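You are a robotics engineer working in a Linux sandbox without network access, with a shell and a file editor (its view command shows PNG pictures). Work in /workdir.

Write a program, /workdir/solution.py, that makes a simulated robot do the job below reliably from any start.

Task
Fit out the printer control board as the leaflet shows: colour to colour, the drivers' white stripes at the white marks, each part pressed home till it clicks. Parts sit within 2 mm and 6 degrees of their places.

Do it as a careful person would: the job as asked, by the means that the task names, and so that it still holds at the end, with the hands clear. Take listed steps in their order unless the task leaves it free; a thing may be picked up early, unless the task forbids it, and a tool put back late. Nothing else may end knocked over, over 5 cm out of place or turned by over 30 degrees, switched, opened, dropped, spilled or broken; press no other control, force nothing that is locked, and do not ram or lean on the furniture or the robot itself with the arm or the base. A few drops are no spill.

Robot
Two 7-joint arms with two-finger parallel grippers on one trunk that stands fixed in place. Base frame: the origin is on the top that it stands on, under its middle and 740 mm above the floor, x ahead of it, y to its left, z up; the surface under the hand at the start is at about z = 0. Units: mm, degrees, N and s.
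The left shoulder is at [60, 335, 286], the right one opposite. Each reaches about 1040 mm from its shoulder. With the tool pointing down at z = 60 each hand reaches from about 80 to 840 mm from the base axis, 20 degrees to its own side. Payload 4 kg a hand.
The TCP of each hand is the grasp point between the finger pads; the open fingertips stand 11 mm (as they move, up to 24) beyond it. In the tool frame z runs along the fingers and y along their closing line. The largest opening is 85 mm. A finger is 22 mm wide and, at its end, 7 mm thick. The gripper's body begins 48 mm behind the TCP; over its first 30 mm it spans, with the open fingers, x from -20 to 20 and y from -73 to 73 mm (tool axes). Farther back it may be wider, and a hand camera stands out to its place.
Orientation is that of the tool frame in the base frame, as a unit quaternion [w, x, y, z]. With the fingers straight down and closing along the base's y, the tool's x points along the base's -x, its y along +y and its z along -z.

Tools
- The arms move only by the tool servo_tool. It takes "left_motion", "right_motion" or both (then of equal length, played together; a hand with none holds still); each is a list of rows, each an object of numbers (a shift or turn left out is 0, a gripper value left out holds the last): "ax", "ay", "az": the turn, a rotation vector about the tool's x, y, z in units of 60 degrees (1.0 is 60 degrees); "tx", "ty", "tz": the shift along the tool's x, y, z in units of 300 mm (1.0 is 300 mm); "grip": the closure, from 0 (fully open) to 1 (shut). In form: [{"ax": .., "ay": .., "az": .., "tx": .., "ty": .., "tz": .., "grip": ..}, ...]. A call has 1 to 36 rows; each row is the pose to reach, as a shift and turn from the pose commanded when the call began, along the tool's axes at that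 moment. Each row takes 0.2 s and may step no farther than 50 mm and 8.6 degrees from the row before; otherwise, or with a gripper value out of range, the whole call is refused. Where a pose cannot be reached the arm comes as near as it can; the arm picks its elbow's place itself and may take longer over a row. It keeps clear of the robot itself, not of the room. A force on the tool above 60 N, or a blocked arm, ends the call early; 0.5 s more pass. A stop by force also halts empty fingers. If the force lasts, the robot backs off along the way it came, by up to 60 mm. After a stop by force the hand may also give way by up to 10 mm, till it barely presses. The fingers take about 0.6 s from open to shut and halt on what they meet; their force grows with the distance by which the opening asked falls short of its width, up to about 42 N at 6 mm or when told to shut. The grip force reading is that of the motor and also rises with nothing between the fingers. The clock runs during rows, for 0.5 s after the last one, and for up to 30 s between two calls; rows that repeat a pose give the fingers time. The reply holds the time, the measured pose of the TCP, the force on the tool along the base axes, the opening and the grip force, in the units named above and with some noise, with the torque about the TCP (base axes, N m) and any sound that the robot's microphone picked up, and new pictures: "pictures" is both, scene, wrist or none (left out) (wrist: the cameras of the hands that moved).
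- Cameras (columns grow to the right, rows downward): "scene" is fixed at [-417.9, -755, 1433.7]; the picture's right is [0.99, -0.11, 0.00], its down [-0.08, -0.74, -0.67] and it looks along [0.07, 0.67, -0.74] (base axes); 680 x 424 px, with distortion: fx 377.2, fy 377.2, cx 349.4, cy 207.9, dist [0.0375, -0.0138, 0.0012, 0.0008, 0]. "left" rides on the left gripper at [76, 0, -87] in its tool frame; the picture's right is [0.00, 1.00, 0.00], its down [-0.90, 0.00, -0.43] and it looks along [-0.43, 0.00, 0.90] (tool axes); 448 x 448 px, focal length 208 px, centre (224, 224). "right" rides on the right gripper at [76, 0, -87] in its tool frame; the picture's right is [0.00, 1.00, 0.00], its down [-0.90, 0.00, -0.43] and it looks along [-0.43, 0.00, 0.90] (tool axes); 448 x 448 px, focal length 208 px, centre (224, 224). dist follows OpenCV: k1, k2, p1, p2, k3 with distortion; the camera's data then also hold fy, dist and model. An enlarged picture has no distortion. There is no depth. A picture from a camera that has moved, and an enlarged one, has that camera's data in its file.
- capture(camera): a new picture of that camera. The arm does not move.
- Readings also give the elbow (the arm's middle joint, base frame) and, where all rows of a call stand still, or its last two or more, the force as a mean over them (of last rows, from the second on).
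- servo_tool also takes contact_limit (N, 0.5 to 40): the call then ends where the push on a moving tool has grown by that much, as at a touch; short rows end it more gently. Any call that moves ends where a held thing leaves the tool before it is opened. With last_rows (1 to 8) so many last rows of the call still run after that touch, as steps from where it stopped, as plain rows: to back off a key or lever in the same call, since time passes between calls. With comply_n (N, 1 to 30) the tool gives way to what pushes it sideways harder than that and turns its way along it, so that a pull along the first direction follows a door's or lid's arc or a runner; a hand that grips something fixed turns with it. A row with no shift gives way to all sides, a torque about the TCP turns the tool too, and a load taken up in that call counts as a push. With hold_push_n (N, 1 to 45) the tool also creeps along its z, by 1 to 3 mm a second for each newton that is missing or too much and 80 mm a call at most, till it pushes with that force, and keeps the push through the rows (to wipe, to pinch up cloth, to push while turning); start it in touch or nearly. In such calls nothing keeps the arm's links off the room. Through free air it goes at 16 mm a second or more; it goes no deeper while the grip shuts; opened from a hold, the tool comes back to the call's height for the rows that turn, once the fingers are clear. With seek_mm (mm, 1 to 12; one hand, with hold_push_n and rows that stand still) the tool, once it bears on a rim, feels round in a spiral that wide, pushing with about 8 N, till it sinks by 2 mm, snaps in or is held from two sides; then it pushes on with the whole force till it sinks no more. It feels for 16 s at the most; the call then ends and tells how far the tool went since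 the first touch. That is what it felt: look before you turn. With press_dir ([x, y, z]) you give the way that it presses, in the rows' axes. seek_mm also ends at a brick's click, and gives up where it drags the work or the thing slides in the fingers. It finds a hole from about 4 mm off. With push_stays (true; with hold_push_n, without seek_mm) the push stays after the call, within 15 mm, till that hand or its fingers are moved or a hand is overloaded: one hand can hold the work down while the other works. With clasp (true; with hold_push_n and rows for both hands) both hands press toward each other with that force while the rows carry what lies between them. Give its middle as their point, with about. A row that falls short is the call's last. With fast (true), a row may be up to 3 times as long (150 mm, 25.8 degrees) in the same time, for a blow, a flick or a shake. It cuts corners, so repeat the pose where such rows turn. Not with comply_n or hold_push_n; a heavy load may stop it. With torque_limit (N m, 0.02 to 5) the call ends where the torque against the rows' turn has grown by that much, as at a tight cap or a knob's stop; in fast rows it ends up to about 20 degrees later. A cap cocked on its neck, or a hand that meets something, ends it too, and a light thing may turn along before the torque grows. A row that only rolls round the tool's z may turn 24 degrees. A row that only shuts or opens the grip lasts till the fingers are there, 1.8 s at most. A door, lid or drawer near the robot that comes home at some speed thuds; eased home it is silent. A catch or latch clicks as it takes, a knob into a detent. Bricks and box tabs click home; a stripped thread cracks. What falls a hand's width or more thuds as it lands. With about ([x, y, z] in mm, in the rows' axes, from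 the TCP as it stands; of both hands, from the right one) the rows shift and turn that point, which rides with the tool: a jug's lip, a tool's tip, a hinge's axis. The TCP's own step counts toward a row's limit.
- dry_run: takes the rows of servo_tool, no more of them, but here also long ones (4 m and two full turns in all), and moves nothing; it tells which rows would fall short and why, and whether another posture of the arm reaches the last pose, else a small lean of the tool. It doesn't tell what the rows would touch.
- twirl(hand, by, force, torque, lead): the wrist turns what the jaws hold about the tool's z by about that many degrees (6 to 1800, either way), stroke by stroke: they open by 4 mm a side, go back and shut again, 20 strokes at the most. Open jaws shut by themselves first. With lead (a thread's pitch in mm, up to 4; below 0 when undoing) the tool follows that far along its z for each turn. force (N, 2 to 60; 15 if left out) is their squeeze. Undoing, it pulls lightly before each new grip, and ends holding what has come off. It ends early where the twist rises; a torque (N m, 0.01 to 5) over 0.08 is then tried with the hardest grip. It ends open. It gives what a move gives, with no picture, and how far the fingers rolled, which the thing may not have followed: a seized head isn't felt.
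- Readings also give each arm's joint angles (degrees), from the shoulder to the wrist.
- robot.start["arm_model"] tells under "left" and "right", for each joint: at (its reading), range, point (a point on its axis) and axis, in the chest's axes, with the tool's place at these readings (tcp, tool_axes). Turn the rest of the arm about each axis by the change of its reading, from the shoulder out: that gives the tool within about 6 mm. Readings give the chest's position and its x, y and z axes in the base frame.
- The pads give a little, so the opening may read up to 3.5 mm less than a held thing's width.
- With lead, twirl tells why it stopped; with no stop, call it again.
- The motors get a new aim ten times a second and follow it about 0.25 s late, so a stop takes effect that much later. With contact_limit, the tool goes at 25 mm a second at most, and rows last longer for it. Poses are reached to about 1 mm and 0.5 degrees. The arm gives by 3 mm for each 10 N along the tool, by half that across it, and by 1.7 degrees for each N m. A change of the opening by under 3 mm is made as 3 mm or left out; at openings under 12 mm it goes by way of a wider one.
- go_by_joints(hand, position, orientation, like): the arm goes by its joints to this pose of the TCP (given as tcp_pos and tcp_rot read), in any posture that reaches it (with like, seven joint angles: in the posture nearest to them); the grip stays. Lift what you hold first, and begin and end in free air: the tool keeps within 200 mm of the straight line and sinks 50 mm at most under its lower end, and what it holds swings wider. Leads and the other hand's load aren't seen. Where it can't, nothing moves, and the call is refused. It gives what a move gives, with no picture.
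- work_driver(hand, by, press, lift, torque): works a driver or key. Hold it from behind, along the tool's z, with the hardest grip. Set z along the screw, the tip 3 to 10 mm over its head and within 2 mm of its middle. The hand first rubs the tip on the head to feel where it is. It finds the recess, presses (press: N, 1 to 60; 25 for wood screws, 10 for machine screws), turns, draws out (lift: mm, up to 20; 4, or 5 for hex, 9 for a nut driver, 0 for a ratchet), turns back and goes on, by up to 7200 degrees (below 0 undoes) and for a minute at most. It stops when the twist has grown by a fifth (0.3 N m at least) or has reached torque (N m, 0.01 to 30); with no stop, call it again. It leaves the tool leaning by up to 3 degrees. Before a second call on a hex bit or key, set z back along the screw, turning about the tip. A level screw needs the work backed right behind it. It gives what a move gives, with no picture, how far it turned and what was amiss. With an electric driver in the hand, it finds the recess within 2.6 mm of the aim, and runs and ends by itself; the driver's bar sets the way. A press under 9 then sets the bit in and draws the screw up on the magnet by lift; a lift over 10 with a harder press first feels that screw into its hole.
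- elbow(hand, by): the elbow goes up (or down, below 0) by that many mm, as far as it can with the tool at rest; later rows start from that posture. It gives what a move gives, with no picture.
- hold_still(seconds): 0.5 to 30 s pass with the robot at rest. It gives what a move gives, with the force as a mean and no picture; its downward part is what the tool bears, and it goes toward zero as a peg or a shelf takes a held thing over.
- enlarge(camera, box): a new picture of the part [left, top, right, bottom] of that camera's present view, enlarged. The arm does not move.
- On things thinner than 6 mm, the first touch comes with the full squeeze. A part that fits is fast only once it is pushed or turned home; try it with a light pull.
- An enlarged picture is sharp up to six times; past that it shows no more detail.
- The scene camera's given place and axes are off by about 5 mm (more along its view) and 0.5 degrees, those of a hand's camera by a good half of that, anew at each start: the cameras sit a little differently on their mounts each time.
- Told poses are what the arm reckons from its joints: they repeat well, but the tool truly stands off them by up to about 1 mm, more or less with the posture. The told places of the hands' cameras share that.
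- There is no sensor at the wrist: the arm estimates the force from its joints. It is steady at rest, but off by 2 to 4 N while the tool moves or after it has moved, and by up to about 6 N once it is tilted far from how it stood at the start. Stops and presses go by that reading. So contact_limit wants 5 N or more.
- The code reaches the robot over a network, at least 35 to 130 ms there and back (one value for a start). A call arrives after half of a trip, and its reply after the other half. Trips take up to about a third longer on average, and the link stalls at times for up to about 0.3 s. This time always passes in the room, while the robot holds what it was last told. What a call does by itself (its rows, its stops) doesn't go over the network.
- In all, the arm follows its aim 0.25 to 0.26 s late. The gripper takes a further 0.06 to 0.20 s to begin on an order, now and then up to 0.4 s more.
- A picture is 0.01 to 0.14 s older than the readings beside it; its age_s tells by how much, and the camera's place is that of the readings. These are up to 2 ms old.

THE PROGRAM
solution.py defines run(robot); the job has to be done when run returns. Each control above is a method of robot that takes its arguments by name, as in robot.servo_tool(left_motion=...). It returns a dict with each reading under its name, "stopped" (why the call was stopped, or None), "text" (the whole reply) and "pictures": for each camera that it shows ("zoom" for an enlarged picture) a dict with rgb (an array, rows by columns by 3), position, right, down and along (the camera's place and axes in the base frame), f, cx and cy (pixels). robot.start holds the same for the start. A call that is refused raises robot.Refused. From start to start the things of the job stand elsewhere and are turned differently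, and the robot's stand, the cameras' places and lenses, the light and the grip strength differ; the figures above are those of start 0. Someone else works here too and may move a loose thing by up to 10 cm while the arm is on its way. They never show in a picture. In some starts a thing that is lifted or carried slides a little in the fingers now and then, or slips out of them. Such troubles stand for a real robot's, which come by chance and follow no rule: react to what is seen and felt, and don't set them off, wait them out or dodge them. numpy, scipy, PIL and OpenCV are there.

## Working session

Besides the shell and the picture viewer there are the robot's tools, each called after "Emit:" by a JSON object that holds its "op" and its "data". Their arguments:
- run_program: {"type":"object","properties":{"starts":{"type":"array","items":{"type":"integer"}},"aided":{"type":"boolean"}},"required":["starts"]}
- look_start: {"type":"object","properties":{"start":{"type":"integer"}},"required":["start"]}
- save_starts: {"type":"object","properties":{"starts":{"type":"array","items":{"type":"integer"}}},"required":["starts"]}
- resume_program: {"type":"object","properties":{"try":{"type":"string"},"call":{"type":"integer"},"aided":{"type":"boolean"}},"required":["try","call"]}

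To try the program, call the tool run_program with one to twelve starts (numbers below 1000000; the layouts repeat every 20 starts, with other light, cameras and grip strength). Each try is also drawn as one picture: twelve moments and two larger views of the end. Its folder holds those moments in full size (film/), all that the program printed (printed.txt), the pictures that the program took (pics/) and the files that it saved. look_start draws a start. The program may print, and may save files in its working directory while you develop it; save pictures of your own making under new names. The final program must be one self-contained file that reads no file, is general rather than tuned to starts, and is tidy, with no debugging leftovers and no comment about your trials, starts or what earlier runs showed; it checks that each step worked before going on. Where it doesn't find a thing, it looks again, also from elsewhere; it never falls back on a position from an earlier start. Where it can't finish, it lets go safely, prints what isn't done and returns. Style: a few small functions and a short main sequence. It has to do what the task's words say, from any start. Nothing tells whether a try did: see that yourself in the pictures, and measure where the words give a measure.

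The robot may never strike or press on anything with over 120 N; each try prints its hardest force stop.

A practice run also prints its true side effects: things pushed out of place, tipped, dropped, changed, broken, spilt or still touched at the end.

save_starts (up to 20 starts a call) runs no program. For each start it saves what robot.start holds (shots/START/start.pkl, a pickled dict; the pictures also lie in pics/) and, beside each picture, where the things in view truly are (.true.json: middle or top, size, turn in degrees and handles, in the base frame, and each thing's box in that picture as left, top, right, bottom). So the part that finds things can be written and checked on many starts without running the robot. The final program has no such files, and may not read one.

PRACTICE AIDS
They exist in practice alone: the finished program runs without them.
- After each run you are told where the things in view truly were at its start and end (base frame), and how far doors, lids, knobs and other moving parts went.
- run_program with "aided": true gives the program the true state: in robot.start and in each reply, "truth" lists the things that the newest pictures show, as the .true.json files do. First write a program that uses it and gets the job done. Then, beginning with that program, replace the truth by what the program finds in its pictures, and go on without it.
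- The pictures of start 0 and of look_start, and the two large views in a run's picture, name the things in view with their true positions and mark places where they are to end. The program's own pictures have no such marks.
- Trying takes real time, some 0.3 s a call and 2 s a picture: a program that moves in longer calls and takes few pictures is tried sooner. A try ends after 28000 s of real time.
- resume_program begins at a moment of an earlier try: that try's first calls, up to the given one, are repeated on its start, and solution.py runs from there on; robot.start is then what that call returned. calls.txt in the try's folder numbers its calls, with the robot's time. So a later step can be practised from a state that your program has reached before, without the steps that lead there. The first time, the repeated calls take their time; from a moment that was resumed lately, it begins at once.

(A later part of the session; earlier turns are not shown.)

Emit:
{"op": "run_program", "data": {"starts": [12,15,19,39,33,22,24,29,26], "aided": true}}

```text
start 12: the program ran to its end; ended at 1043 s after 798 calls; force stops 0; side effects: none; picture: runs/023_start12/film.png
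truly, at the start (base frame, mm): printer control board middle [276.0, 16.0, 25.0], turned -2.0 degrees; blue stepper driver middle [283.0, 295.0, 13.0], turned -90.0 degrees; yellow stepper driver middle [283.0, 215.0, 13.0], turned -90.0 degrees; green heat sink middle [380.0, 208.0, 14.0], turned -176.0 degrees; blue heat sink middle [339.0, 270.0, 14.0], turned -161.0 degrees; yellow heat sink middle [396.0, 265.0, 14.0], turned 47.0 degrees; red fuse middle [293.0, -111.0, 11.0], turned 77.0 degrees; blue fuse middle [231.0, -272.0, 11.0], turned -144.0 degrees; green terminal block middle [301.0, -202.0, 15.0], turned -114.0 degrees; orange terminal block middle [232.0, -177.0, 15.0], turned -137.0 degrees; radio module middle [318.0, -264.0, 15.0], turned -26.0 degrees; fan bridge middle [368.0, -195.0, 14.0], turned -90.0 degrees; control board leaflet middle [600.0, -45.0, 133.0], turned -91.0 degrees; fuse parts board middle [308.0, -195.0, 8.0], turned -90.0 degrees; driver parts board middle [308.0, 255.0, 8.0], turned -90.0 degrees; teal t-shirt middle [225.0, 577.0, 44.0], its own corners (two of the hem, then the upper outer ends) [[234.0, 483.0, 4.0], [206.0, 587.0, 2.0], [354.0, 496.0, 12.0], [166.0, 508.0, 1.0]], the middle of its top edge [258.0, 687.0, 5.0], 12% lying open
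truly, at the end (base frame, mm): printer control board middle [276.0, 16.0, 25.0], turned -2.0 degrees; red stepper driver middle [235.0, 45.0, 22.0], turned -1.0 degrees; green stepper driver middle [263.0, 44.0, 22.0], turned -2.0 degrees; blue stepper driver middle [291.0, 43.0, 22.0], turned -1.0 degrees; yellow stepper driver middle [319.0, 42.0, 22.0], turned -2.0 degrees; red heat sink middle [235.0, 44.0, 33.0], turned -91.0 degrees; green heat sink middle [263.0, 43.0, 33.0], turned 88.0 degrees; blue heat sink middle [291.0, 42.0, 33.0], turned 88.0 degrees; yellow heat sink middle [319.0, 41.0, 33.0], turned -2.0 degrees; red fuse middle [279.0, -14.0, 26.0], turned -2.0 degrees; blue fuse middle [305.0, -15.0, 26.0], turned -2.0 degrees; green terminal block middle [211.0, -13.0, 26.0], turned -2.0 degrees; orange terminal block middle [247.0, -14.0, 26.0], turned -2.0 degrees; radio module middle [339.0, -16.0, 24.0], turned -2.0 degrees; fan bridge middle [277.0, 43.0, 47.0], turned -2.0 degrees; teal t-shirt middle [225.0, 577.0, 44.0], its own corners (two of the hem, then the upper outer ends) [[234.0, 483.0, 4.0], [206.0, 587.0, 2.0], [354.0, 496.0, 12.0], [166.0, 508.0, 1.0]], the middle of its top edge [258.0, 687.0, 5.0], 12% lying open
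setbacks 1 refused 0 snaps 15 gave up 0 END t 1043.5 real 1817

start 15: the program ran to its end; ended at 227 s after 252 calls; force stops 0; side effects: none; picture: runs/023_start15/film.png
truly, at the start (base frame, mm): printer control board middle [277.0, -276.0, 25.0], turned -96.0 degrees; red stepper driver middle [226.0, -5.0, 13.0], turned -90.0 degrees; green stepper driver middle [226.0, -85.0, 13.0], turned -90.0 degrees; blue stepper driver middle [276.0, -5.0, 13.0], turned -90.0 degrees; yellow stepper driver middle [276.0, -85.0, 13.0], turned -90.0 degrees; red heat sink middle [372.0, -32.0, 14.0], turned 99.0 degrees; green heat sink middle [367.0, -122.0, 14.0], turned 92.0 degrees; blue heat sink middle [333.0, -107.0, 14.0], turned -53.0 degrees; yellow heat sink middle [339.0, -74.0, 14.0], turned -97.0 degrees; red fuse middle [221.0, -482.0, 11.0], turned -87.0 degrees; blue fuse middle [209.0, -549.0, 11.0], turned -5.0 degrees; green terminal block middle [203.0, -455.0, 15.0], turned -14.0 degrees; orange terminal block middle [257.0, -507.0, 15.0], turned -161.0 degrees; radio module middle [306.0, -536.0, 15.0], turned -130.0 degrees; fan bridge middle [368.0, -495.0, 14.0], turned -90.0 degrees; fuse parts board middle [308.0, -495.0, 8.0], turned -90.0 degrees
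truly, at the end (base frame, mm): printer control board middle [208.0, -253.0, 25.0], turned -98.0 degrees; red stepper driver middle [226.0, -5.0, 13.0], turned -90.0 degrees; green stepper driver middle [226.0, -85.0, 13.0], turned -90.0 degrees; yellow stepper driver middle [276.0, -85.0, 13.0], turned -90.0 degrees; red heat sink middle [372.0, -32.0, 14.0], turned 99.0 degrees; green heat sink middle [367.0, -122.0, 14.0], turned 92.0 degrees; blue heat sink middle [333.0, -107.0, 14.0], turned -53.0 degrees; yellow heat sink middle [339.0, -74.0, 14.0], turned -97.0 degrees; red fuse middle [221.0, -482.0, 11.0], turned -87.0 degrees; blue fuse middle [209.0, -549.0, 11.0], turned -5.0 degrees; green terminal block middle [203.0, -455.0, 15.0], turned -14.0 degrees; orange terminal block middle [257.0, -507.0, 15.0], turned -161.0 degrees; radio module middle [306.0, -536.0, 15.0], turned -130.0 degrees; fan bridge middle [368.0, -495.0, 14.0], turned -90.0 degrees; teal t-shirt middle [225.0, 277.0, 44.0], its own corners (two of the hem, then the upper outer ends) [[234.0, 183.0, 4.0], [206.0, 287.0, 2.0], [354.0, 196.0, 12.0], [166.0, 208.0, 1.0]], the middle of its top edge [258.0, 387.0, 5.0], 12% lying open
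Stopped: the right arm finds no way. Not fitted: red driver, green driver, blue driver, yellow driver, red heatsink, green heatsink, blue heatsink, yellow heatsink, red fuse, blue fuse, green terminal block, orange terminal block, purple radio module, teal fan bridge
setbacks 4 refused 0 snaps 0 gave up 0 END t 227.3 real 277

start 19: the program ran to its end; ended at 1020 s after 825 calls; force stops 0; side effects: none; picture: runs/023_start19/film.png
truly, at the start (base frame, mm): printer control board middle [277.0, -168.0, 25.0], turned -92.0 degrees; red stepper driver middle [233.0, 95.0, 13.0], turned -90.0 degrees; green stepper driver middle [233.0, 15.0, 13.0], turned -90.0 degrees; blue stepper driver middle [283.0, 95.0, 13.0], turned -90.0 degrees; yellow stepper driver middle [283.0, 15.0, 13.0], turned -90.0 degrees; red heat sink middle [405.0, 104.0, 14.0], turned -167.0 degrees; green heat sink middle [354.0, 1.0, 14.0], turned 83.0 degrees; blue heat sink middle [355.0, 56.0, 14.0], turned 63.0 degrees; yellow heat sink middle [234.0, 129.0, 14.0], turned -63.0 degrees; red fuse middle [198.0, -356.0, 11.0], turned -170.0 degrees; blue fuse middle [324.0, -335.0, 11.0], turned -79.0 degrees; green terminal block middle [244.0, -313.0, 15.0], turned 1.0 degrees; orange terminal block middle [269.0, -368.0, 15.0], turned 26.0 degrees; radio module middle [290.0, -435.0, 17.0], turned -90.0 degrees; fan bridge middle [361.0, -433.0, 14.0], turned -93.0 degrees; fuse parts board middle [308.0, -395.0, 8.0], turned -90.0 degrees
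truly, at the end (base frame, mm): printer control board middle [277.0, -168.0, 25.0], turned -92.0 degrees; red stepper driver middle [306.0, -127.0, 22.0], turned -92.0 degrees; green stepper driver middle [305.0, -155.0, 22.0], turned -92.0 degrees; blue stepper driver middle [304.0, -182.0, 22.0], turned -92.0 degrees; yellow stepper driver middle [303.0, -210.0, 22.0], turned -92.0 degrees; red heat sink middle [305.0, -126.0, 33.0], turned -92.0 degrees; green heat sink middle [304.0, -154.0, 33.0], turned -92.0 degrees; blue heat sink middle [303.0, -182.0, 33.0], turned -2.0 degrees; yellow heat sink middle [302.0, -210.0, 33.0], turned -92.0 degrees; red fuse middle [247.0, -171.0, 26.0], turned 88.0 degrees; blue fuse middle [246.0, -197.0, 26.0], turned -92.0 degrees; green terminal block middle [249.0, -103.0, 26.0], turned -92.0 degrees; orange terminal block middle [248.0, -139.0, 26.0], turned -92.0 degrees; radio module middle [245.0, -230.0, 24.0], turned 89.0 degrees; fan bridge middle [305.0, -169.0, 47.0], turned -92.0 degrees; teal t-shirt middle [225.0, 377.0, 44.0], its own corners (two of the hem, then the upper outer ends) [[234.0, 283.0, 4.0], [206.0, 387.0, 2.0], [354.0, 296.0, 12.0], [166.0, 308.0, 1.0]], the middle of its top edge [258.0, 487.0, 5.0], 12% lying open
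setbacks 0 refused 0 snaps 14 gave up 0 END t 1019.7 real 1822

start 39: the program ran to its end; ended at 1154 s after 863 calls; force stops 0; side effects: none; picture: runs/023_start39/film.png
truly, at the start (base frame, mm): printer control board middle [277.0, -168.0, 25.0], turned -92.0 degrees; red stepper driver middle [233.0, 95.0, 13.0], turned -90.0 degrees; green stepper driver middle [233.0, 15.0, 13.0], turned -90.0 degrees; blue stepper driver middle [283.0, 95.0, 13.0], turned -90.0 degrees; yellow stepper driver middle [283.0, 15.0, 13.0], turned -90.0 degrees; red heat sink middle [405.0, 104.0, 14.0], turned -167.0 degrees; green heat sink middle [354.0, 1.0, 14.0], turned 83.0 degrees; blue heat sink middle [355.0, 56.0, 14.0], turned 63.0 degrees; yellow heat sink middle [234.0, 129.0, 14.0], turned -63.0 degrees; red fuse middle [198.0, -356.0, 11.0], turned -170.0 degrees; blue fuse middle [324.0, -335.0, 11.0], turned -79.0 degrees; green terminal block middle [244.0, -313.0, 15.0], turned 1.0 degrees; orange terminal block middle [269.0, -368.0, 15.0], turned 26.0 degrees; radio module middle [290.0, -435.0, 17.0], turned -90.0 degrees; fan bridge middle [361.0, -433.0, 14.0], turned -93.0 degrees; control board leaflet middle [590.0, -139.0, 133.0], turned -79.0 degrees
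truly, at the end (base frame, mm): printer control board middle [277.0, -168.0, 25.0], turned -92.0 degrees; red stepper driver middle [306.0, -126.0, 22.0], turned -92.0 degrees; red heat sink middle [305.0, -126.0, 33.0], turned 178.0 degrees; green heat sink middle [304.0, -154.0, 33.0], turned 178.0 degrees; blue heat sink middle [303.0, -182.0, 33.0], turned -92.0 degrees; yellow heat sink middle [302.0, -210.0, 33.0], turned -2.0 degrees; red fuse middle [247.0, -171.0, 26.0], turned 88.0 degrees; blue fuse middle [246.0, -197.0, 27.0], turned 88.0 degrees; green terminal block middle [249.0, -103.0, 26.0], turned -92.0 degrees; orange terminal block middle [248.0, -139.0, 26.0], turned -91.0 degrees; radio module middle [245.0, -230.0, 24.0], turned 88.0 degrees; fan bridge middle [305.0, -168.0, 47.0], turned -92.0 degrees; teal t-shirt middle [225.0, 377.0, 44.0], its own corners (two of the hem, then the upper outer ends) [[234.0, 283.0, 4.0], [206.0, 387.0, 2.0], [354.0, 296.0, 12.0], [166.0, 308.0, 1.0]], the middle of its top edge [258.0, 487.0, 5.0], 12% lying open
setbacks 4 refused 0 snaps 14 gave up 0 END t 1154.4 real 2003

start 33: the program ran to its end; ended at 1081 s after 855 calls; force stops 0; side effects: none; picture: runs/023_start33/film.png
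truly, at the start (base frame, mm): printer control board middle [376.0, 245.0, 25.0], turned -135.0 degrees; red stepper driver middle [515.0, 468.0, 13.0], turned -135.0 degrees; green stepper driver middle [458.0, 412.0, 13.0], turned -135.0 degrees; blue stepper driver middle [550.0, 433.0, 13.0], turned -135.0 degrees; yellow stepper driver middle [493.0, 376.0, 13.0], turned -135.0 degrees; red heat sink middle [601.0, 427.0, 14.0], turned -20.0 degrees; green heat sink middle [629.0, 409.0, 14.0], turned 126.0 degrees; blue heat sink middle [537.0, 287.0, 14.0], turned -103.0 degrees; yellow heat sink middle [612.0, 378.0, 14.0], turned 126.0 degrees; red fuse middle [219.0, 62.0, 11.0], turned -110.0 degrees; blue fuse middle [152.0, 61.0, 11.0], turned -36.0 degrees; green terminal block middle [233.0, 156.0, 15.0], turned 71.0 degrees; orange terminal block middle [173.0, 159.0, 15.0], turned -87.0 degrees; radio module middle [180.0, 53.0, 17.0], turned -135.0 degrees; fan bridge middle [282.0, 33.0, 14.0], turned 58.0 degrees; fuse parts board middle [221.0, 69.0, 8.0], turned -135.0 degrees
truly, at the end (base frame, mm): printer control board middle [376.0, 245.0, 25.0], turned -135.0 degrees; red stepper driver middle [425.0, 255.0, 22.0], turned -135.0 degrees; green stepper driver middle [406.0, 235.0, 22.0], turned -135.0 degrees; blue stepper driver middle [386.0, 215.0, 22.0], turned -135.0 degrees; yellow stepper driver middle [366.0, 195.0, 22.0], turned -135.0 degrees; red heat sink middle [425.0, 255.0, 33.0], turned 45.0 degrees; green heat sink middle [405.0, 236.0, 33.0], turned -45.0 degrees; blue heat sink middle [385.0, 216.0, 33.0], turned -45.0 degrees; yellow heat sink middle [365.0, 196.0, 33.0], turned -45.0 degrees; red fuse middle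 [352.0, 263.0, 26.0], turned 45.0 degrees; blue fuse middle [333.0, 245.0, 26.0], turned -135.0 degrees; green terminal block middle [400.0, 311.0, 26.0], turned -135.0 degrees; orange terminal block middle [374.0, 286.0, 26.0], turned -135.0 degrees; radio module middle [309.0, 221.0, 24.0], turned -136.0 degrees; fan bridge middle [396.0, 225.0, 47.0], turned 45.0 degrees
setbacks 1 refused 0 snaps 14 gave up 0 END t 1081.3 real 1866

start 22: the program ran to its end; ended at 1139 s after 853 calls; force stops 0; side effects: none; picture: runs/023_start22/film.png
truly, at the start (base frame, mm): printer control board middle [323.0, -173.0, 25.0], turned 32.0 degrees; red heat sink middle [344.0, -8.0, 14.0], turned 62.0 degrees; green heat sink middle [352.0, 41.0, 14.0], turned -16.0 degrees; blue heat sink middle [394.0, 30.0, 14.0], turned -128.0 degrees; yellow heat sink middle [347.0, 134.0, 14.0], turned -118.0 degrees; red fuse middle [298.0, -394.0, 11.0], turned 166.0 degrees; blue fuse middle [328.0, -345.0, 11.0], turned -17.0 degrees; green terminal block middle [242.0, -323.0, 15.0], turned -7.0 degrees; radio module middle [290.0, -435.0, 17.0], turned -90.0 degrees; fan bridge middle [368.0, -395.0, 14.0], turned -90.0 degrees; control board leaflet middle [609.0, -241.0, 133.0], turned -90.0 degrees; fuse parts board middle [308.0, -395.0, 8.0], turned -90.0 degrees; driver parts board middle [312.0, 56.0, 8.0], turned -88.0 degrees
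truly, at the end (base frame, mm): printer control board middle [323.0, -173.0, 25.0], turned 32.0 degrees; red stepper driver middle [272.0, -171.0, 22.0], turned 32.0 degrees; green stepper driver middle [296.0, -156.0, 22.0], turned 32.0 degrees; blue stepper driver middle [320.0, -142.0, 22.0], turned 32.0 degrees; yellow stepper driver middle [344.0, -127.0, 22.0], turned 32.0 degrees; red heat sink middle [273.0, -172.0, 33.0], turned -58.0 degrees; green heat sink middle [297.0, -157.0, 33.0], turned -58.0 degrees; blue heat sink middle [320.0, -142.0, 33.0], turned 122.0 degrees; yellow heat sink middle [344.0, -128.0, 33.0], turned -148.0 degrees; red fuse middle [342.0, -196.0, 26.0], turned 32.0 degrees; blue fuse middle [364.0, -183.0, 26.0], turned 32.0 degrees; green terminal block middle [284.0, -232.0, 26.0], turned 32.0 degrees; orange terminal block middle [315.0, -213.0, 26.0], turned 32.0 degrees; radio module middle [393.0, -164.0, 24.0], turned -149.0 degrees; fan bridge middle [308.0, -149.0, 47.0], turned 32.0 degrees; teal t-shirt middle [225.0, 377.0, 44.0], its own corners (two of the hem, then the upper outer ends) [[234.0, 283.0, 4.0], [206.0, 387.0, 2.0], [354.0, 296.0, 12.0], [166.0, 308.0, 1.0]], the middle of its top edge [258.0, 487.0, 5.0], 12% lying open
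setbacks 1 refused 0 snaps 14 gave up 0 END t 1138.6 real 1926

start 24: the program ran to its end; ended at 1041 s after 814 calls; force stops 0; side effects: none; picture: runs/023_start24/film.png
truly, at the start (base frame, mm): printer control board middle [291.0, -93.0, 25.0], turned -167.0 degrees; red heat sink middle [400.0, 198.0, 14.0], turned 141.0 degrees; green heat sink middle [379.0, 76.0, 14.0], turned 123.0 degrees; blue heat sink middle [406.0, 226.0, 14.0], turned -90.0 degrees; yellow heat sink middle [380.0, 158.0, 14.0], turned 122.0 degrees; blue fuse middle [323.0, -355.0, 11.0], turned 35.0 degrees; green terminal block middle [234.0, -334.0, 15.0], turned -166.0 degrees; orange terminal block middle [269.0, -290.0, 15.0], turned 17.0 degrees; radio module middle [211.0, -370.0, 15.0], turned 51.0 degrees; fan bridge middle [368.0, -295.0, 14.0], turned -90.0 degrees; control board leaflet middle [593.0, -73.0, 133.0], turned -96.0 degrees; fuse parts board middle [308.0, -295.0, 8.0], turned -90.0 degrees; driver parts board middle [308.0, 155.0, 8.0], turned -90.0 degrees
truly, at the end (base frame, mm): printer control board middle [291.0, -93.0, 25.0], turned -167.0 degrees; red stepper driver middle [338.0, -111.0, 22.0], turned -167.0 degrees; green stepper driver middle [311.0, -117.0, 22.0], turned -166.0 degrees; blue stepper driver middle [284.0, -123.0, 22.0], turned -167.0 degrees; yellow stepper driver middle [256.0, -130.0, 22.0], turned -167.0 degrees; red heat sink middle [338.0, -110.0, 33.0], turned -77.0 degrees; green heat sink middle [311.0, -116.0, 33.0], turned -166.0 degrees; blue heat sink middle [284.0, -123.0, 33.0], turned 103.0 degrees; yellow heat sink middle [256.0, -129.0, 33.0], turned -167.0 degrees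; red fuse middle [280.0, -64.0, 26.0], turned 13.0 degrees; blue fuse middle [255.0, -71.0, 26.0], turned -167.0 degrees; green terminal block middle [347.0, -49.0, 26.0], turned -168.0 degrees; orange terminal block middle [312.0, -57.0, 26.0], turned -167.0 degrees; radio module middle [222.0, -78.0, 24.0], turned -167.0 degrees; fan bridge middle [297.0, -120.0, 47.0], turned -167.0 degrees; teal t-shirt middle [225.0, 477.0, 44.0], its own corners (two of the hem, then the upper outer ends) [[234.0, 383.0, 4.0], [206.0, 487.0, 2.0], [354.0, 396.0, 12.0], [166.0, 408.0, 1.0]], the middle of its top edge [258.0, 587.0, 5.0], 12% lying open
setbacks 0 refused 0 snaps 14 gave up 0 END t 1040.7 real 1840

start 29: the program ran to its end; ended at 988 s after 772 calls; force stops 0; side effects: none; picture: runs/023_start29/film.png
truly, at the start (base frame, mm): printer control board middle [324.0, 48.0, 25.0], turned -166.0 degrees; red stepper driver middle [225.0, 308.0, 13.0], turned -93.0 degrees; green stepper driver middle [221.0, 228.0, 13.0], turned -93.0 degrees; blue stepper driver middle [275.0, 305.0, 13.0], turned -93.0 degrees; yellow stepper driver middle [270.0, 225.0, 13.0], turned -93.0 degrees; red heat sink middle [346.0, 277.0, 14.0], turned 121.0 degrees; green heat sink middle [384.0, 283.0, 14.0], turned -56.0 degrees; blue heat sink middle [368.0, 327.0, 14.0], turned -42.0 degrees; yellow heat sink middle [293.0, 335.0, 14.0], turned -116.0 degrees; red fuse middle [252.0, -191.0, 11.0], turned 99.0 degrees; blue fuse middle [395.0, -133.0, 11.0], turned -76.0 degrees; green terminal block middle [204.0, -160.0, 15.0], turned 31.0 degrees; orange terminal block middle [292.0, -116.0, 15.0], turned -171.0 degrees; radio module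 middle [290.0, -235.0, 17.0], turned -90.0 degrees; fan bridge middle [372.0, -264.0, 14.0], turned 118.0 degrees; control board leaflet middle [597.0, -17.0, 133.0], turned -82.0 degrees
truly, at the end (base frame, mm): printer control board middle [324.0, 48.0, 25.0], turned -166.0 degrees; red stepper driver middle [371.0, 31.0, 22.0], turned -166.0 degrees; green stepper driver middle [344.0, 24.0, 22.0], turned -166.0 degrees; blue stepper driver middle [317.0, 18.0, 22.0], turned -166.0 degrees; yellow stepper driver middle [289.0, 11.0, 22.0], turned -166.0 degrees; red heat sink middle [371.0, 32.0, 33.0], turned 14.0 degrees; green heat sink middle [344.0, 25.0, 33.0], turned 104.0 degrees; blue heat sink middle [316.0, 19.0, 33.0], turned 104.0 degrees; yellow heat sink middle [289.0, 12.0, 33.0], turned 104.0 degrees; red fuse middle [313.0, 77.0, 26.0], turned 14.0 degrees; blue fuse middle [287.0, 71.0, 26.0], turned -166.0 degrees; green terminal block middle [379.0, 93.0, 26.0], turned -166.0 degrees; orange terminal block middle [344.0, 84.0, 26.0], turned -166.0 degrees; radio module middle [255.0, 62.0, 24.0], turned 13.0 degrees; fan bridge middle [330.0, 21.0, 47.0], turned 14.0 degrees; teal t-shirt middle [225.0, 577.0, 44.0], its own corners (two of the hem, then the upper outer ends) [[234.0, 483.0, 4.0], [206.0, 587.0, 2.0], [354.0, 496.0, 12.0], [166.0, 508.0, 1.0]], the middle of its top edge [258.0, 687.0, 5.0], 12% lying open
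setbacks 0 refused 0 snaps 14 gave up 0 END t 988.0 real 1736

start 26: the program ran to its end; ended at 1171 s after 902 calls; force stops 0; side effects: none; picture: runs/023_start26/film.png
truly, at the start (base frame, mm): printer control board middle [295.0, 30.0, 25.0], turned -90.0 degrees; red stepper driver middle [238.0, 298.0, 13.0], turned -90.0 degrees; green stepper driver middle [237.0, 218.0, 13.0], turned -90.0 degrees; blue stepper driver middle [288.0, 298.0, 13.0], turned -90.0 degrees; yellow stepper driver middle [287.0, 218.0, 13.0], turned -90.0 degrees; red heat sink middle [394.0, 223.0, 14.0], turned 63.0 degrees; green heat sink middle [346.0, 327.0, 14.0], turned -33.0 degrees; blue heat sink middle [405.0, 253.0, 14.0], turned 29.0 degrees; yellow heat sink middle [343.0, 271.0, 14.0], turned 26.0 degrees; red fuse middle [258.0, -221.0, 11.0], turned -14.0 degrees; blue fuse middle [235.0, -269.0, 11.0], turned -55.0 degrees; green terminal block middle [278.0, -208.0, 15.0], turned -161.0 degrees; orange terminal block middle [220.0, -114.0, 15.0], turned 39.0 degrees; radio module middle [290.0, -274.0, 15.0], turned 38.0 degrees; fan bridge middle [374.0, -137.0, 14.0], turned 10.0 degrees; control board leaflet middle [579.0, -33.0, 133.0], turned -91.0 degrees
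truly, at the end (base frame, mm): printer control board middle [295.0, 30.0, 25.0], turned -90.0 degrees; red stepper driver middle [323.0, 72.0, 22.0], turned -90.0 degrees; green stepper driver middle [323.0, 44.0, 22.0], turned -90.0 degrees; blue stepper driver middle [323.0, 16.0, 22.0], turned -90.0 degrees; yellow stepper driver middle [323.0, -12.0, 22.0], turned -90.0 degrees; red heat sink middle [322.0, 72.0, 33.0], turned 90.0 degrees; green heat sink middle [322.0, 44.0, 33.0], turned -90.0 degrees; blue heat sink middle [322.0, 16.0, 33.0], turned 180.0 degrees; yellow heat sink middle [322.0, -12.0, 33.0], turned 89.0 degrees; red fuse middle [265.0, 26.0, 26.0], turned -90.0 degrees; blue fuse middle [265.0, 0.0, 26.0], turned -90.0 degrees; green terminal block middle [265.0, 94.0, 26.0], turned -90.0 degrees; orange terminal block middle [265.0, 58.0, 26.0], turned -91.0 degrees; radio module middle [265.0, -34.0, 24.0], turned -90.0 degrees; fan bridge middle [323.0, 30.0, 47.0], turned -90.0 degrees; teal t-shirt middle [225.0, 577.0, 44.0], its own corners (two of the hem, then the upper outer ends) [[234.0, 483.0, 4.0], [206.0, 587.0, 2.0], [354.0, 496.0, 12.0], [166.0, 508.0, 1.0]], the middle of its top edge [258.0, 687.0, 5.0], 12% lying open
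setbacks 2 refused 0 snaps 14 gave up 0 END t 1171.3 real 2022
```

```bash
cd /workdir; cut -c1-220 runs/023_start15/log.txt | head -70; grep "SETBACK\|GAVE\|STOPPED\|HANG\|pop\|DRAGGED\|NO WAY\|holder\|leaflet" runs/023_start*/log.txt | grep -v start15 | cut -c10-200; tail -n +10 /tmp/look_new.txt
```

```text
  swing right [-63. 250. 450. 180.] True [   5.   15.   37.  100.  -10.   68. -145.]
  sight left 0.71 [ 276.45 -271.56    0.    -96.17]
  sight left 0.74 [ 278.93 -277.08    0.    -96.09]
  sight left 0.75 [ 273.68 -275.28    0.    -96.11]
  sight left 0.74 [ 280.14 -274.02    0.    -96.11]
    MOVED printer control board [277.0, -276.0, 25.0] -96.0 0 -> [208.0, -253.0, 25.0] -98.0 0 t None 36.8
  sight left 0.06 [ 280.14 -274.02    0.    -96.11]
  sight left 0.72 [ 209.34 -254.73    0.    -98.38]
  sight left 0.75 [ 205.04 -252.75    0.    -98.38]
  sight left 0.75 [ 211.09 -250.93    0.    -98.38]
  sight left 0.73 [ 206.84 -248.89    0.    -98.42]
  sight left 0.69 [ 208.66 -255.74    0.    -98.39]
  board  True [ 0.4 -0.2  0.3  0. ] match 0.77
sag left -0.25 [-2.23 -2.82 -2.5 ]
  swing left [-10. 250. 450. 180.] True [  97.   62.   58.   66.  -50.   76. -126.]
  swing right [ 14. 330. 260. 148.] True [-59.  -8.   4.  87.   0. 100.  -0.]
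  sight right 0.72 [ 210.04 -251.49    0.    -98.28]
  sight right 0.74 [ 205.66 -253.44    0.    -98.31]
  sight right 0.72 [ 208.65 -254.48    0.    -98.31]
  sight right 0.74 [ 206.74 -249.69    0.    -98.35]
  sight right 0.77 [ 207.11 -254.39    0.    -98.29]
  swing right [ 24. 330. 260. 237.] True [-27.  64. -87. 131.  56.  73.  99.]
  swing right [ 24. 330. 260. 237.] True [  9.   7. -16. 109.   2.  64.  56.]
SETBACK the right arm finds no way t 124.6
  sight right 0.71 [ 207.55 -252.36    0.    -98.3 ]
  sight right 0.72 [ 207.75 -252.29    0.    -98.29]
  sight right 0.75 [ 207.54 -252.4     0.    -98.35]
  sight right 0.78 [ 207.58 -252.49    0.    -98.32]
  sight right 0.74 [ 207.52 -252.55    0.    -98.32]
  swing right [ 24. 330. 260. 237.] True [ -4.  36. -53. 132.  38.  49. 147.]
SETBACK the right arm finds no way t 156.3
  sight right 0.72 [ 207.62 -252.39    0.    -98.22]
  sight right 0.79 [ 207.86 -252.07    0.    -98.29]
  sight right 0.77 [ 207.56 -252.36    0.    -98.27]
  sight right 0.72 [ 207.45 -252.66    0.    -98.25]
  sight right 0.69 [ 207.53 -252.79    0.    -98.23]
  swing right [ 24. 330. 260. 237.] True [ -7.  20. -33. 141.   7.  36. -32.]
SETBACK the right arm finds no way t 191.6
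  sight right 0.79 [ 207.56 -252.37    0.    -98.23]
  sight right 0.73 [ 207.66 -252.3     0.    -98.22]
  sight right 0.73 [ 207.5  -252.4     0.    -98.22]
  sight right 0.69 [ 207.53 -252.55    0.    -98.19]
  sight right 0.72 [ 207.39 -252.64    0.    -98.25]
  swing right [ 24. 330. 260. 237.] True [ 18.  18. -24. 142.  20.  38.   0.]
SETBACK the right arm finds no way t 222.1
  swing right [-63. 250. 450. 180.] True [ 12.   7. -13. 109.   2.  65.  56.]
elbow left [   7.  -52.  459.    9.   -8.   -7.   47.  -59.   46. -132.] [206. 344. 703.  98.  65.  61.  88.   6. 100. 138.]
elbow right [  15. -531.  474.  -61.   -8. -108.   87.  -11.   32. -148.] [ 390. -285.  707.   56.   64.   53.  144.   56.  100.  176.]
END t 227.3 real 277
spent {'servo_tool': (55, 118), 'go_by_joints': (9, 31), 'dry_run': (132, 38), 'enlarge': (31, 16), 'capture': (25, 20)} cpu 19 rss 254
start12/log.txt:leaflet None
start12/log.txt:leaflet None
start12/log.txt:leaflet [array([491., 266.]), array([ 471., -310.])]
start12/log.txt:    HEARD pop t 204.1
start12/log.txt:SETBACK the purple radio module is not where it was t 922.3
start19/log.txt:leaflet [array([416., 126.]), array([ 531., -464.])]
start19/log.txt:  holder 044_hold
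start19/log.txt:  holder 045_hold
start22/log.txt:leaflet [array([494.,  58.]), array([ 484., -514.])]
start22/log.txt:SETBACK the green heatsink is not where it was t 507.6
start24/log.txt:leaflet [array([502., 201.]), array([ 432., -464.])]
start26/log.txt:leaflet [array([467., 354.]), array([ 455., -336.])]
start26/log.txt:SETBACK the fingers have no room at the yellow driver t 366.0
start26/log.txt:SETBACK the fingers have no room at the yellow driver t 375.8
start26/log.txt: plan NO WAY 4s
start26/log.txt: plan NO WAY 3s
start26/log.txt:  DRAGGED to [ 215.5  -275.11   12.  ]
start29/log.txt:leaflet [array([426., 351.]), array([ 517., -298.])]
start33/log.txt:leaflet [array([744., 364.]), array([247., -68.])]
start33/log.txt:SETBACK the blue heatsink is not in its place t 558.8
start39/log.txt:leaflet [array([415., 132.]), array([ 532., -466.])]
start39/log.txt:SETBACK the fingers missed the red heatsink t 432.6
start39/log.txt:SETBACK the red heatsink is not where it was t 441.7
start39/log.txt:  holder 045_hold
start39/log.txt:  holder 046_hold
start39/log.txt:SETBACK something is in the way of the blue fuse t 769.5
start39/log.txt:  holder 049_hold
start39/log.txt:  holder 050_hold
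start39/log.txt:SETBACK the left arm was stopped on its way t 887.0
   teal fan bridge [ 398.34 -181.26   14.  ] [398.0, -181.0, 14.0] tilt 0 0 [np.float64(0.66), 0]
/workdir/runs/020_start7 95s
/workdir/runs/020_start9 111s
   blue fuse [ 394.16 -133.04   10.5 ] [395.0, -133.0, 11.0] tilt 90 90 [np.float64(0.66), np.float64(0.45), np.float64(0.42), np.float64(0.41)]
/workdir/runs/021_start1 95s
   teal fan bridge [ 367.85 -394.96   14.  ] [368.0, -395.0, 14.0] tilt 0 0 [np.float64(0.66)]
/workdir/runs/021_start10 107s
/workdir/runs/021_start11 135s
/workdir/runs/021_start12 115s
   teal fan bridge [ 367.74 -195.91   14.  ] [368.0, -195.0, 14.0] tilt 0 0 [np.float64(0.64)]
/workdir/runs/021_start3 99s
   teal fan bridge [ 381.87 -500.55   14.  ] [382.0, -501.0, 14.0] tilt 0 0 [np.float64(0.67)]
/workdir/runs/021_start5 96s
   teal fan bridge [ 398.49 -181.31   14.  ] [398.0, -181.0, 14.0] tilt 0 0 [np.float64(0.67), 0]
/workdir/runs/021_start6 115s
   teal fan bridge [ 373.92 -137.17   14.  ] [374.0, -137.0, 14.0] tilt 0 0 [np.float64(0.66), 0]
/workdir/runs/021_start8 102s
/workdir/runs/022_start14 93s
   red heatsink [404.95 113.22  14.  ] [406.0, 113.0, 14.0] tilt 0 0 [np.float64(0.67), np.float64(0.56), np.float64(0.48), np.float64(0.48)]
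   teal fan bridge [ 368.14 -345.65   14.  ] [368.0, -345.0, 14.0] tilt 0 0 [np.float64(0.65)]
/workdir/runs/022_start15 71s
   red fuse [ 221.03 -481.62   10.5 ] [221.0, -482.0, 11.0] tilt 90 90 [np.float64(0.62), np.float64(0.4), np.float64(0.4)]
   teal fan bridge [ 368.08 -494.6    14.  ] [368.0, -495.0, 14.0] tilt 0 0 [np.float64(0.64)]
/workdir/runs/022_start16 84s
   teal fan bridge [ 369.64 -495.54   14.  ] [368.0, -495.0, 14.0] tilt 0 0 [np.float64(0.65)]
/workdir/runs/022_start17 135s
   teal fan bridge [ 387.51 -184.17   14.  ] [387.0, -184.0, 14.0] tilt 0 0 [np.float64(0.67), np.float64(0.64), 0]
/workdir/runs/022_start18 94s
/workdir/runs/022_start19 87s
   red heatsink [405.   102.31  17.56] [405.0, 104.0, 14.0] tilt 0 0 [np.float64(0.67), np.float64(0.64), np.float64(0.51), np.float64(0.5)]
/workdir/runs/022_start3 66s
   green terminal block [ 226.97 -341.33   10.  ] [228.0, -341.0, 10.0] tilt 180 180 [np.float64(0.67), np.float64(0.67), np.float64(0.67), np.float64(0.39)]
   teal fan bridge [ 381.69 -500.41   14.  ] [382.0, -501.0, 14.0] tilt 0 0 [np.float64(0.67)]
/workdir/runs/022_start7 75s
```

```bash
cd /workdir; sed -n '/== blue fuse/,/== orange term/p' runs/023_start39/log.txt | cut -c1-190; echo; sed -n '/== blue fuse/,/== green term/p' runs/023_start19/log.txt | cut -c1-190 | head -24
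```

```text
== blue fuse t 705.5 real 1396
 plan right REST  cost 11.42 axis 1 open+10 touch 1 start [ 320. -319.   32.   99.    0.   50.] goal [ 238. -476.   36.   90.    0.  -40.] 56s
  locate 044_loc_blue_fuse [ 0.  -0.1  0.1  0.   0.   0. ] match 0.70 like 0.77 twin 0.66
        TRUE [1.5 0.1 0.5] yaw -79 tilt 90/90
  tray [ 1.3 -0.5 -0.1]
  lower -0.3 [-0.1 -0. ] stop
  picked w 18.7 of 19.0
  held [ 0.  -0.2  0. ] [-0.1  0.5  0. ] match 0.50 w 18.7
        TRUE [ 1.7 -0.3  0.2] yaw -90 tilt 1/0
  tray [-0.1 -0.1  0. ]
  tray [-1.   0.5  0. ]
  holder 045_hold
  lower 0.2 [ 0.1 -0.6] 
  held [-0.6  0.   2.8] [ 0.2 -0.9 -0.2] match 0.63 w 18.7
        TRUE [ 1.9  0.  -2.3] yaw -90 tilt 1/1
  tray [-0.1 -0.3  0.1]
  tray [-0.1 -0.1  0. ]
  holder 046_hold
  lower 0.2 [-0.2  0.5] 
  lower 5.6 [ 0.2 -0.1] stop
SETBACK something is in the way of the blue fuse t 769.5
  lower -2.0 [ 0.4 -0.5] 
  swing right [  7. 330. 260. 268.] True [-38.  55. -90. 106.  44.  97. -35.]
      try blue fuse [ 323. -331.   14.] 0.80
identify 47 [(array([ 323., -335.,   12.]), [2, 2])] 1s missing []
    found blue fuse [ 322.4 -334.6   10.5] up [-1.  0. -0.] yaw -132
 plan left  REST  cost 12.27 axis 1 open+10 touch 1 start [ 319. -318.   32.  100.    0.   50.] goal [ 238. -393.   36.  -90.    0.  -40.] 54s
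  swing right [-79. 250. 450. 180.] True [ 13.   1. -19. 134.  27.  49.  70.]
  swing left [-71. 480. 260. 209.] True [ 11.  -8.   1.  87.  -0. 100.   1.]
  locate 048_loc_blue_fuse [ 0.  -1.5  0.2  0.1  0.   0. ] match 0.76 like 0.64 twin 0.51
        TRUE [-0.8  0.2  0.5] yaw -56 tilt 90/90
  tray [ 0.8  1.5 -0.1]
  lower -0.5 [ 0.2 -0.5] 
  picked w 18.7 of 19.0
  held [ 0.1 -0.1  0.1] [ 0.1  0.  -0.1] match 0.61 w 18.7
        TRUE [ 0.9 -1.1  0. ] yaw 90 tilt 1/0
  tray [-0.6  0.1 -0.1]
  holder 049_hold
  lower -0.1 [-0.1  0. ] 
  held [0.1 0.  0. ] [0.  0.5 0. ] match 0.61 w 18.7
        TRUE [ 0.4  0.1 -0.5] yaw 90 tilt 0/1
  tray [-0.2 -0.3  0.1]
  holder 050_hold
  lower 0.1 [0.7 0.1] 
  lower -0.2 [ 0.4 -0.6] 
PLAY FAILED left [ 239.28 -393.27   47.52  -89.89    0.23  -40.6     0.  ] [ 238.4  -392.6    44.35  -90.17    0.23  -40.56    0.  ] [ 50.6  63.6 -38.7  83.   88.8  14.1 128. ] [-0.1  0.8 -3
 plan left  final cost 1.42 axis 1 open+10 touch 1 start [ 239. -408.   42.   90.    0.   20.] goal [ 245. -190.   49.   88.    0.   20.] 1s
PLAY FAILED left [ 250.37 -366.92   90.38   75.     -0.     15.      0.  ] [ 245.3  -374.6    93.35   11.38   -0.27   -6.19    0.  ] [ 77.7  81.  -29.8   1.1  36.   97.6  91.2] [-1.2  0.1 -0
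SETBACK the left arm was stopped on its way t 887.0
 plan right final cost 1.70 axis 0 open+10 touch 0 start [ 246. -415.   44.    0.    0.   20.] goal [ 252. -197.   51.   -2.    0.   20.] 1s
PLAY FAILED left [ 245.3  -374.6   230.     11.38   -0.27   -6.19   -0.  ] [ 245.7  -373.4   115.95   11.39   -0.87   -6.37   -0.  ] [ 77.1  78.3 -29.6   3.8  35.8  97.6  90.5] [-0.8  1.   0
  swing left [-12. 250. 450. 180.] True [ 78.  81. -30.   1.  36.  98.  91.]
  swing right [-24. 330. 260. 176.] True [-76.  -8.   3.  87.   0. 100.   0.]
  locate 051_loc_blue_fuse [-0.1 -0.5  0.   0.   0.  -0.5] match 0.66 like 0.70 twin 0.55
        TRUE [ 0.7 -0.5 -0.5] yaw 90 tilt 0/0
  tray [-0.2 -0.8 -0.2]
  lower 0.1 [ 0.4 -0.1] 
  picked w 4.7 of 5.0
  held [0.  0.2 1.6] [ 0.3 -0.6 -0.1] match 0.47 w 4.7
        TRUE [ 0.6 -0.3 -1.6] yaw 89 tilt 0/1
  board 052_aim True [-0.6 -0.1  0.2  0.1] match 0.78
  lower -0.4 [1.  0.4] 
  held [0. 0. 0.] [ 0.1 -0.4  0. ] match 0.58 w 4.7
        TRUE [-0.1  0.3 -1.6] yaw 88 tilt 0/1
  board 053_aim True [-0.2  0.1 -0.2  0. ] match 0.72
  push 11 from 4.2 [2. 1. 1.] to 3.2 [-0.  2. 11.]  w 4.7
    HEARD snap t 931.1
  push 28 from 3.2 [-0.  2. 11.] to -0.7 [-1.  0. 16.] clicked w 4.7
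  board  True [ 0.4 -0.1  0.   0. ] match 0.69
== green terminal block t 937.5 real 1751
 plan right final cost 3.58 axis 0 open+10 touch 1 start [ 243. -332.   33.   91.    0.  -45.] goal [ 267. -103.   45.   -2.    0.   45.] 4s
  locate 054_loc_green_terminal_block [ 0.8  0.  -0.2  0.  -0.4  0. ] match 0.71 like 0.76 twin 0.64
        TRUE [ 0.3 -0.8  0.5] yaw 1 tilt 90/90
  tray [0.5 0.  0. ]
  lower -0.6 [-0.3 -0.1] 
  picked w 20.3 of 20.3
  held [-0.4 -0.1 -0.3] [ 0.  -0.3  0. ] match 0.55 w 20.3
        TRUE [ 0.   0.2 -0.1] yaw -92 tilt 0/1
  board 055_aim True [0.  0.7 0.  0. ] match 0.73
  lower -0.2 [-0.   0.3] 
  held [0. 0. 0.] [-0.1 -0.3  0.1] match 0.51 w 20.3
        TRUE [-0.2  0.6 -0.2] yaw -92 tilt 0/0
  board 056_aim True [-0.1 -0.5  0.2  0. ] match 0.84
  push 11 from 7.5 [1. 1. 1.] to 7.2 [-1. -2. 12.]  w 20.3
    HEARD snap t 988.7
  push 28 from 7.2 [-1. -2. 12.] to 0.9 [-2. -3. 24.] clicked w 20.3
  swing right [ 51. 330. 260. 308.] True [165. -86.  94. 101.  40.  88.  95.]
  board  True [ 0.8 -0.2  0.1  0. ] match 0.71
  way round 057_way_green_terminal_block False 0.35 0.10
== orange terminal block t 1004.7 real 1828

== blue fuse t 697.2 real 1378
 plan right REST  cost 9.35 axis 1 open+10 touch 1 start [ 321. -323.   34.  -81.    0.  -35.] goal [ 238. -439.   32.  -90.    0.   55.] 34s
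  locate 043_loc_blue_fuse [0.  0.3 1.7 0.5 0.  0. ] match 0.76 like 0.83 twin 0.69
        TRUE [ 0.4 -0.4  0.5] yaw -82 tilt 90/90
  tray [-2.  -0.8 -0.2]
  lower -0.7 [0.  0.3] 
    MOVED fuse parts board [306.0, -393.0, 8.0] -91.0 0 -> [309.0, -393.0, 8.0] -91.0 0 t 738.4 739.4
  picked w 18.8 of 19.0
  held [-0.2  0.  -0.1] [ 0.  -0.3 -0.1] match 0.51 w 18.8
        TRUE [-0.6  0.3  0.5] yaw -90 tilt 1/1
  tray [0.2 2.7 0.1]
  holder 044_hold
  lower 0.0 [-0.6 -0.1] 
  held [-0.1  0.   0. ] [-0.1 -0.5 -0.1] match 0.67 w 18.8
        TRUE [-0.9  0.2  0.2] yaw -90 tilt 0/1
  tray [-0.3 -0.3  0. ]
  holder 045_hold
  lower -0.4 [-0.3 -0.4] 
  lower 0.1 [0.2 0.1] stop
 plan right final cost 1.52 axis 0 open+10 touch 0 start [ 246. -413.   44. -180.    0.  -20.] goal [ 252. -197.   51.  178.    0.  -20.] 2s
  swing right [-33. 330. 260. 329.] True [-100.   69.  -60.  114.   18.   68.  118.]
  locate 046_loc_blue_fuse [ 0.3 -0.3  0.   0.   0.  -2. ] match 0.43 like 0.58 twin 0.51
        TRUE [ 0.5 -0.2 -0.5] yaw -90 tilt 0/0
  tray [-0.6 -0.4 -0.2]
```

```bash
cd /workdir; python3 - <<'E'
import cv2,numpy as np
fs=['19/044','19/045','39/045','39/046','39/049','39/050']
ims=[cv2.resize(cv2.imread(f'runs/023_start{f}_hold.jpg'),(520,520),interpolation=cv2.INTER_AREA) for f in fs]
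cv2.imwrite('dev/m.png',np.vstack([np.hstack(ims[::2]),np.hstack(ims[1::2])]))
E
```

```text
(no output)
```

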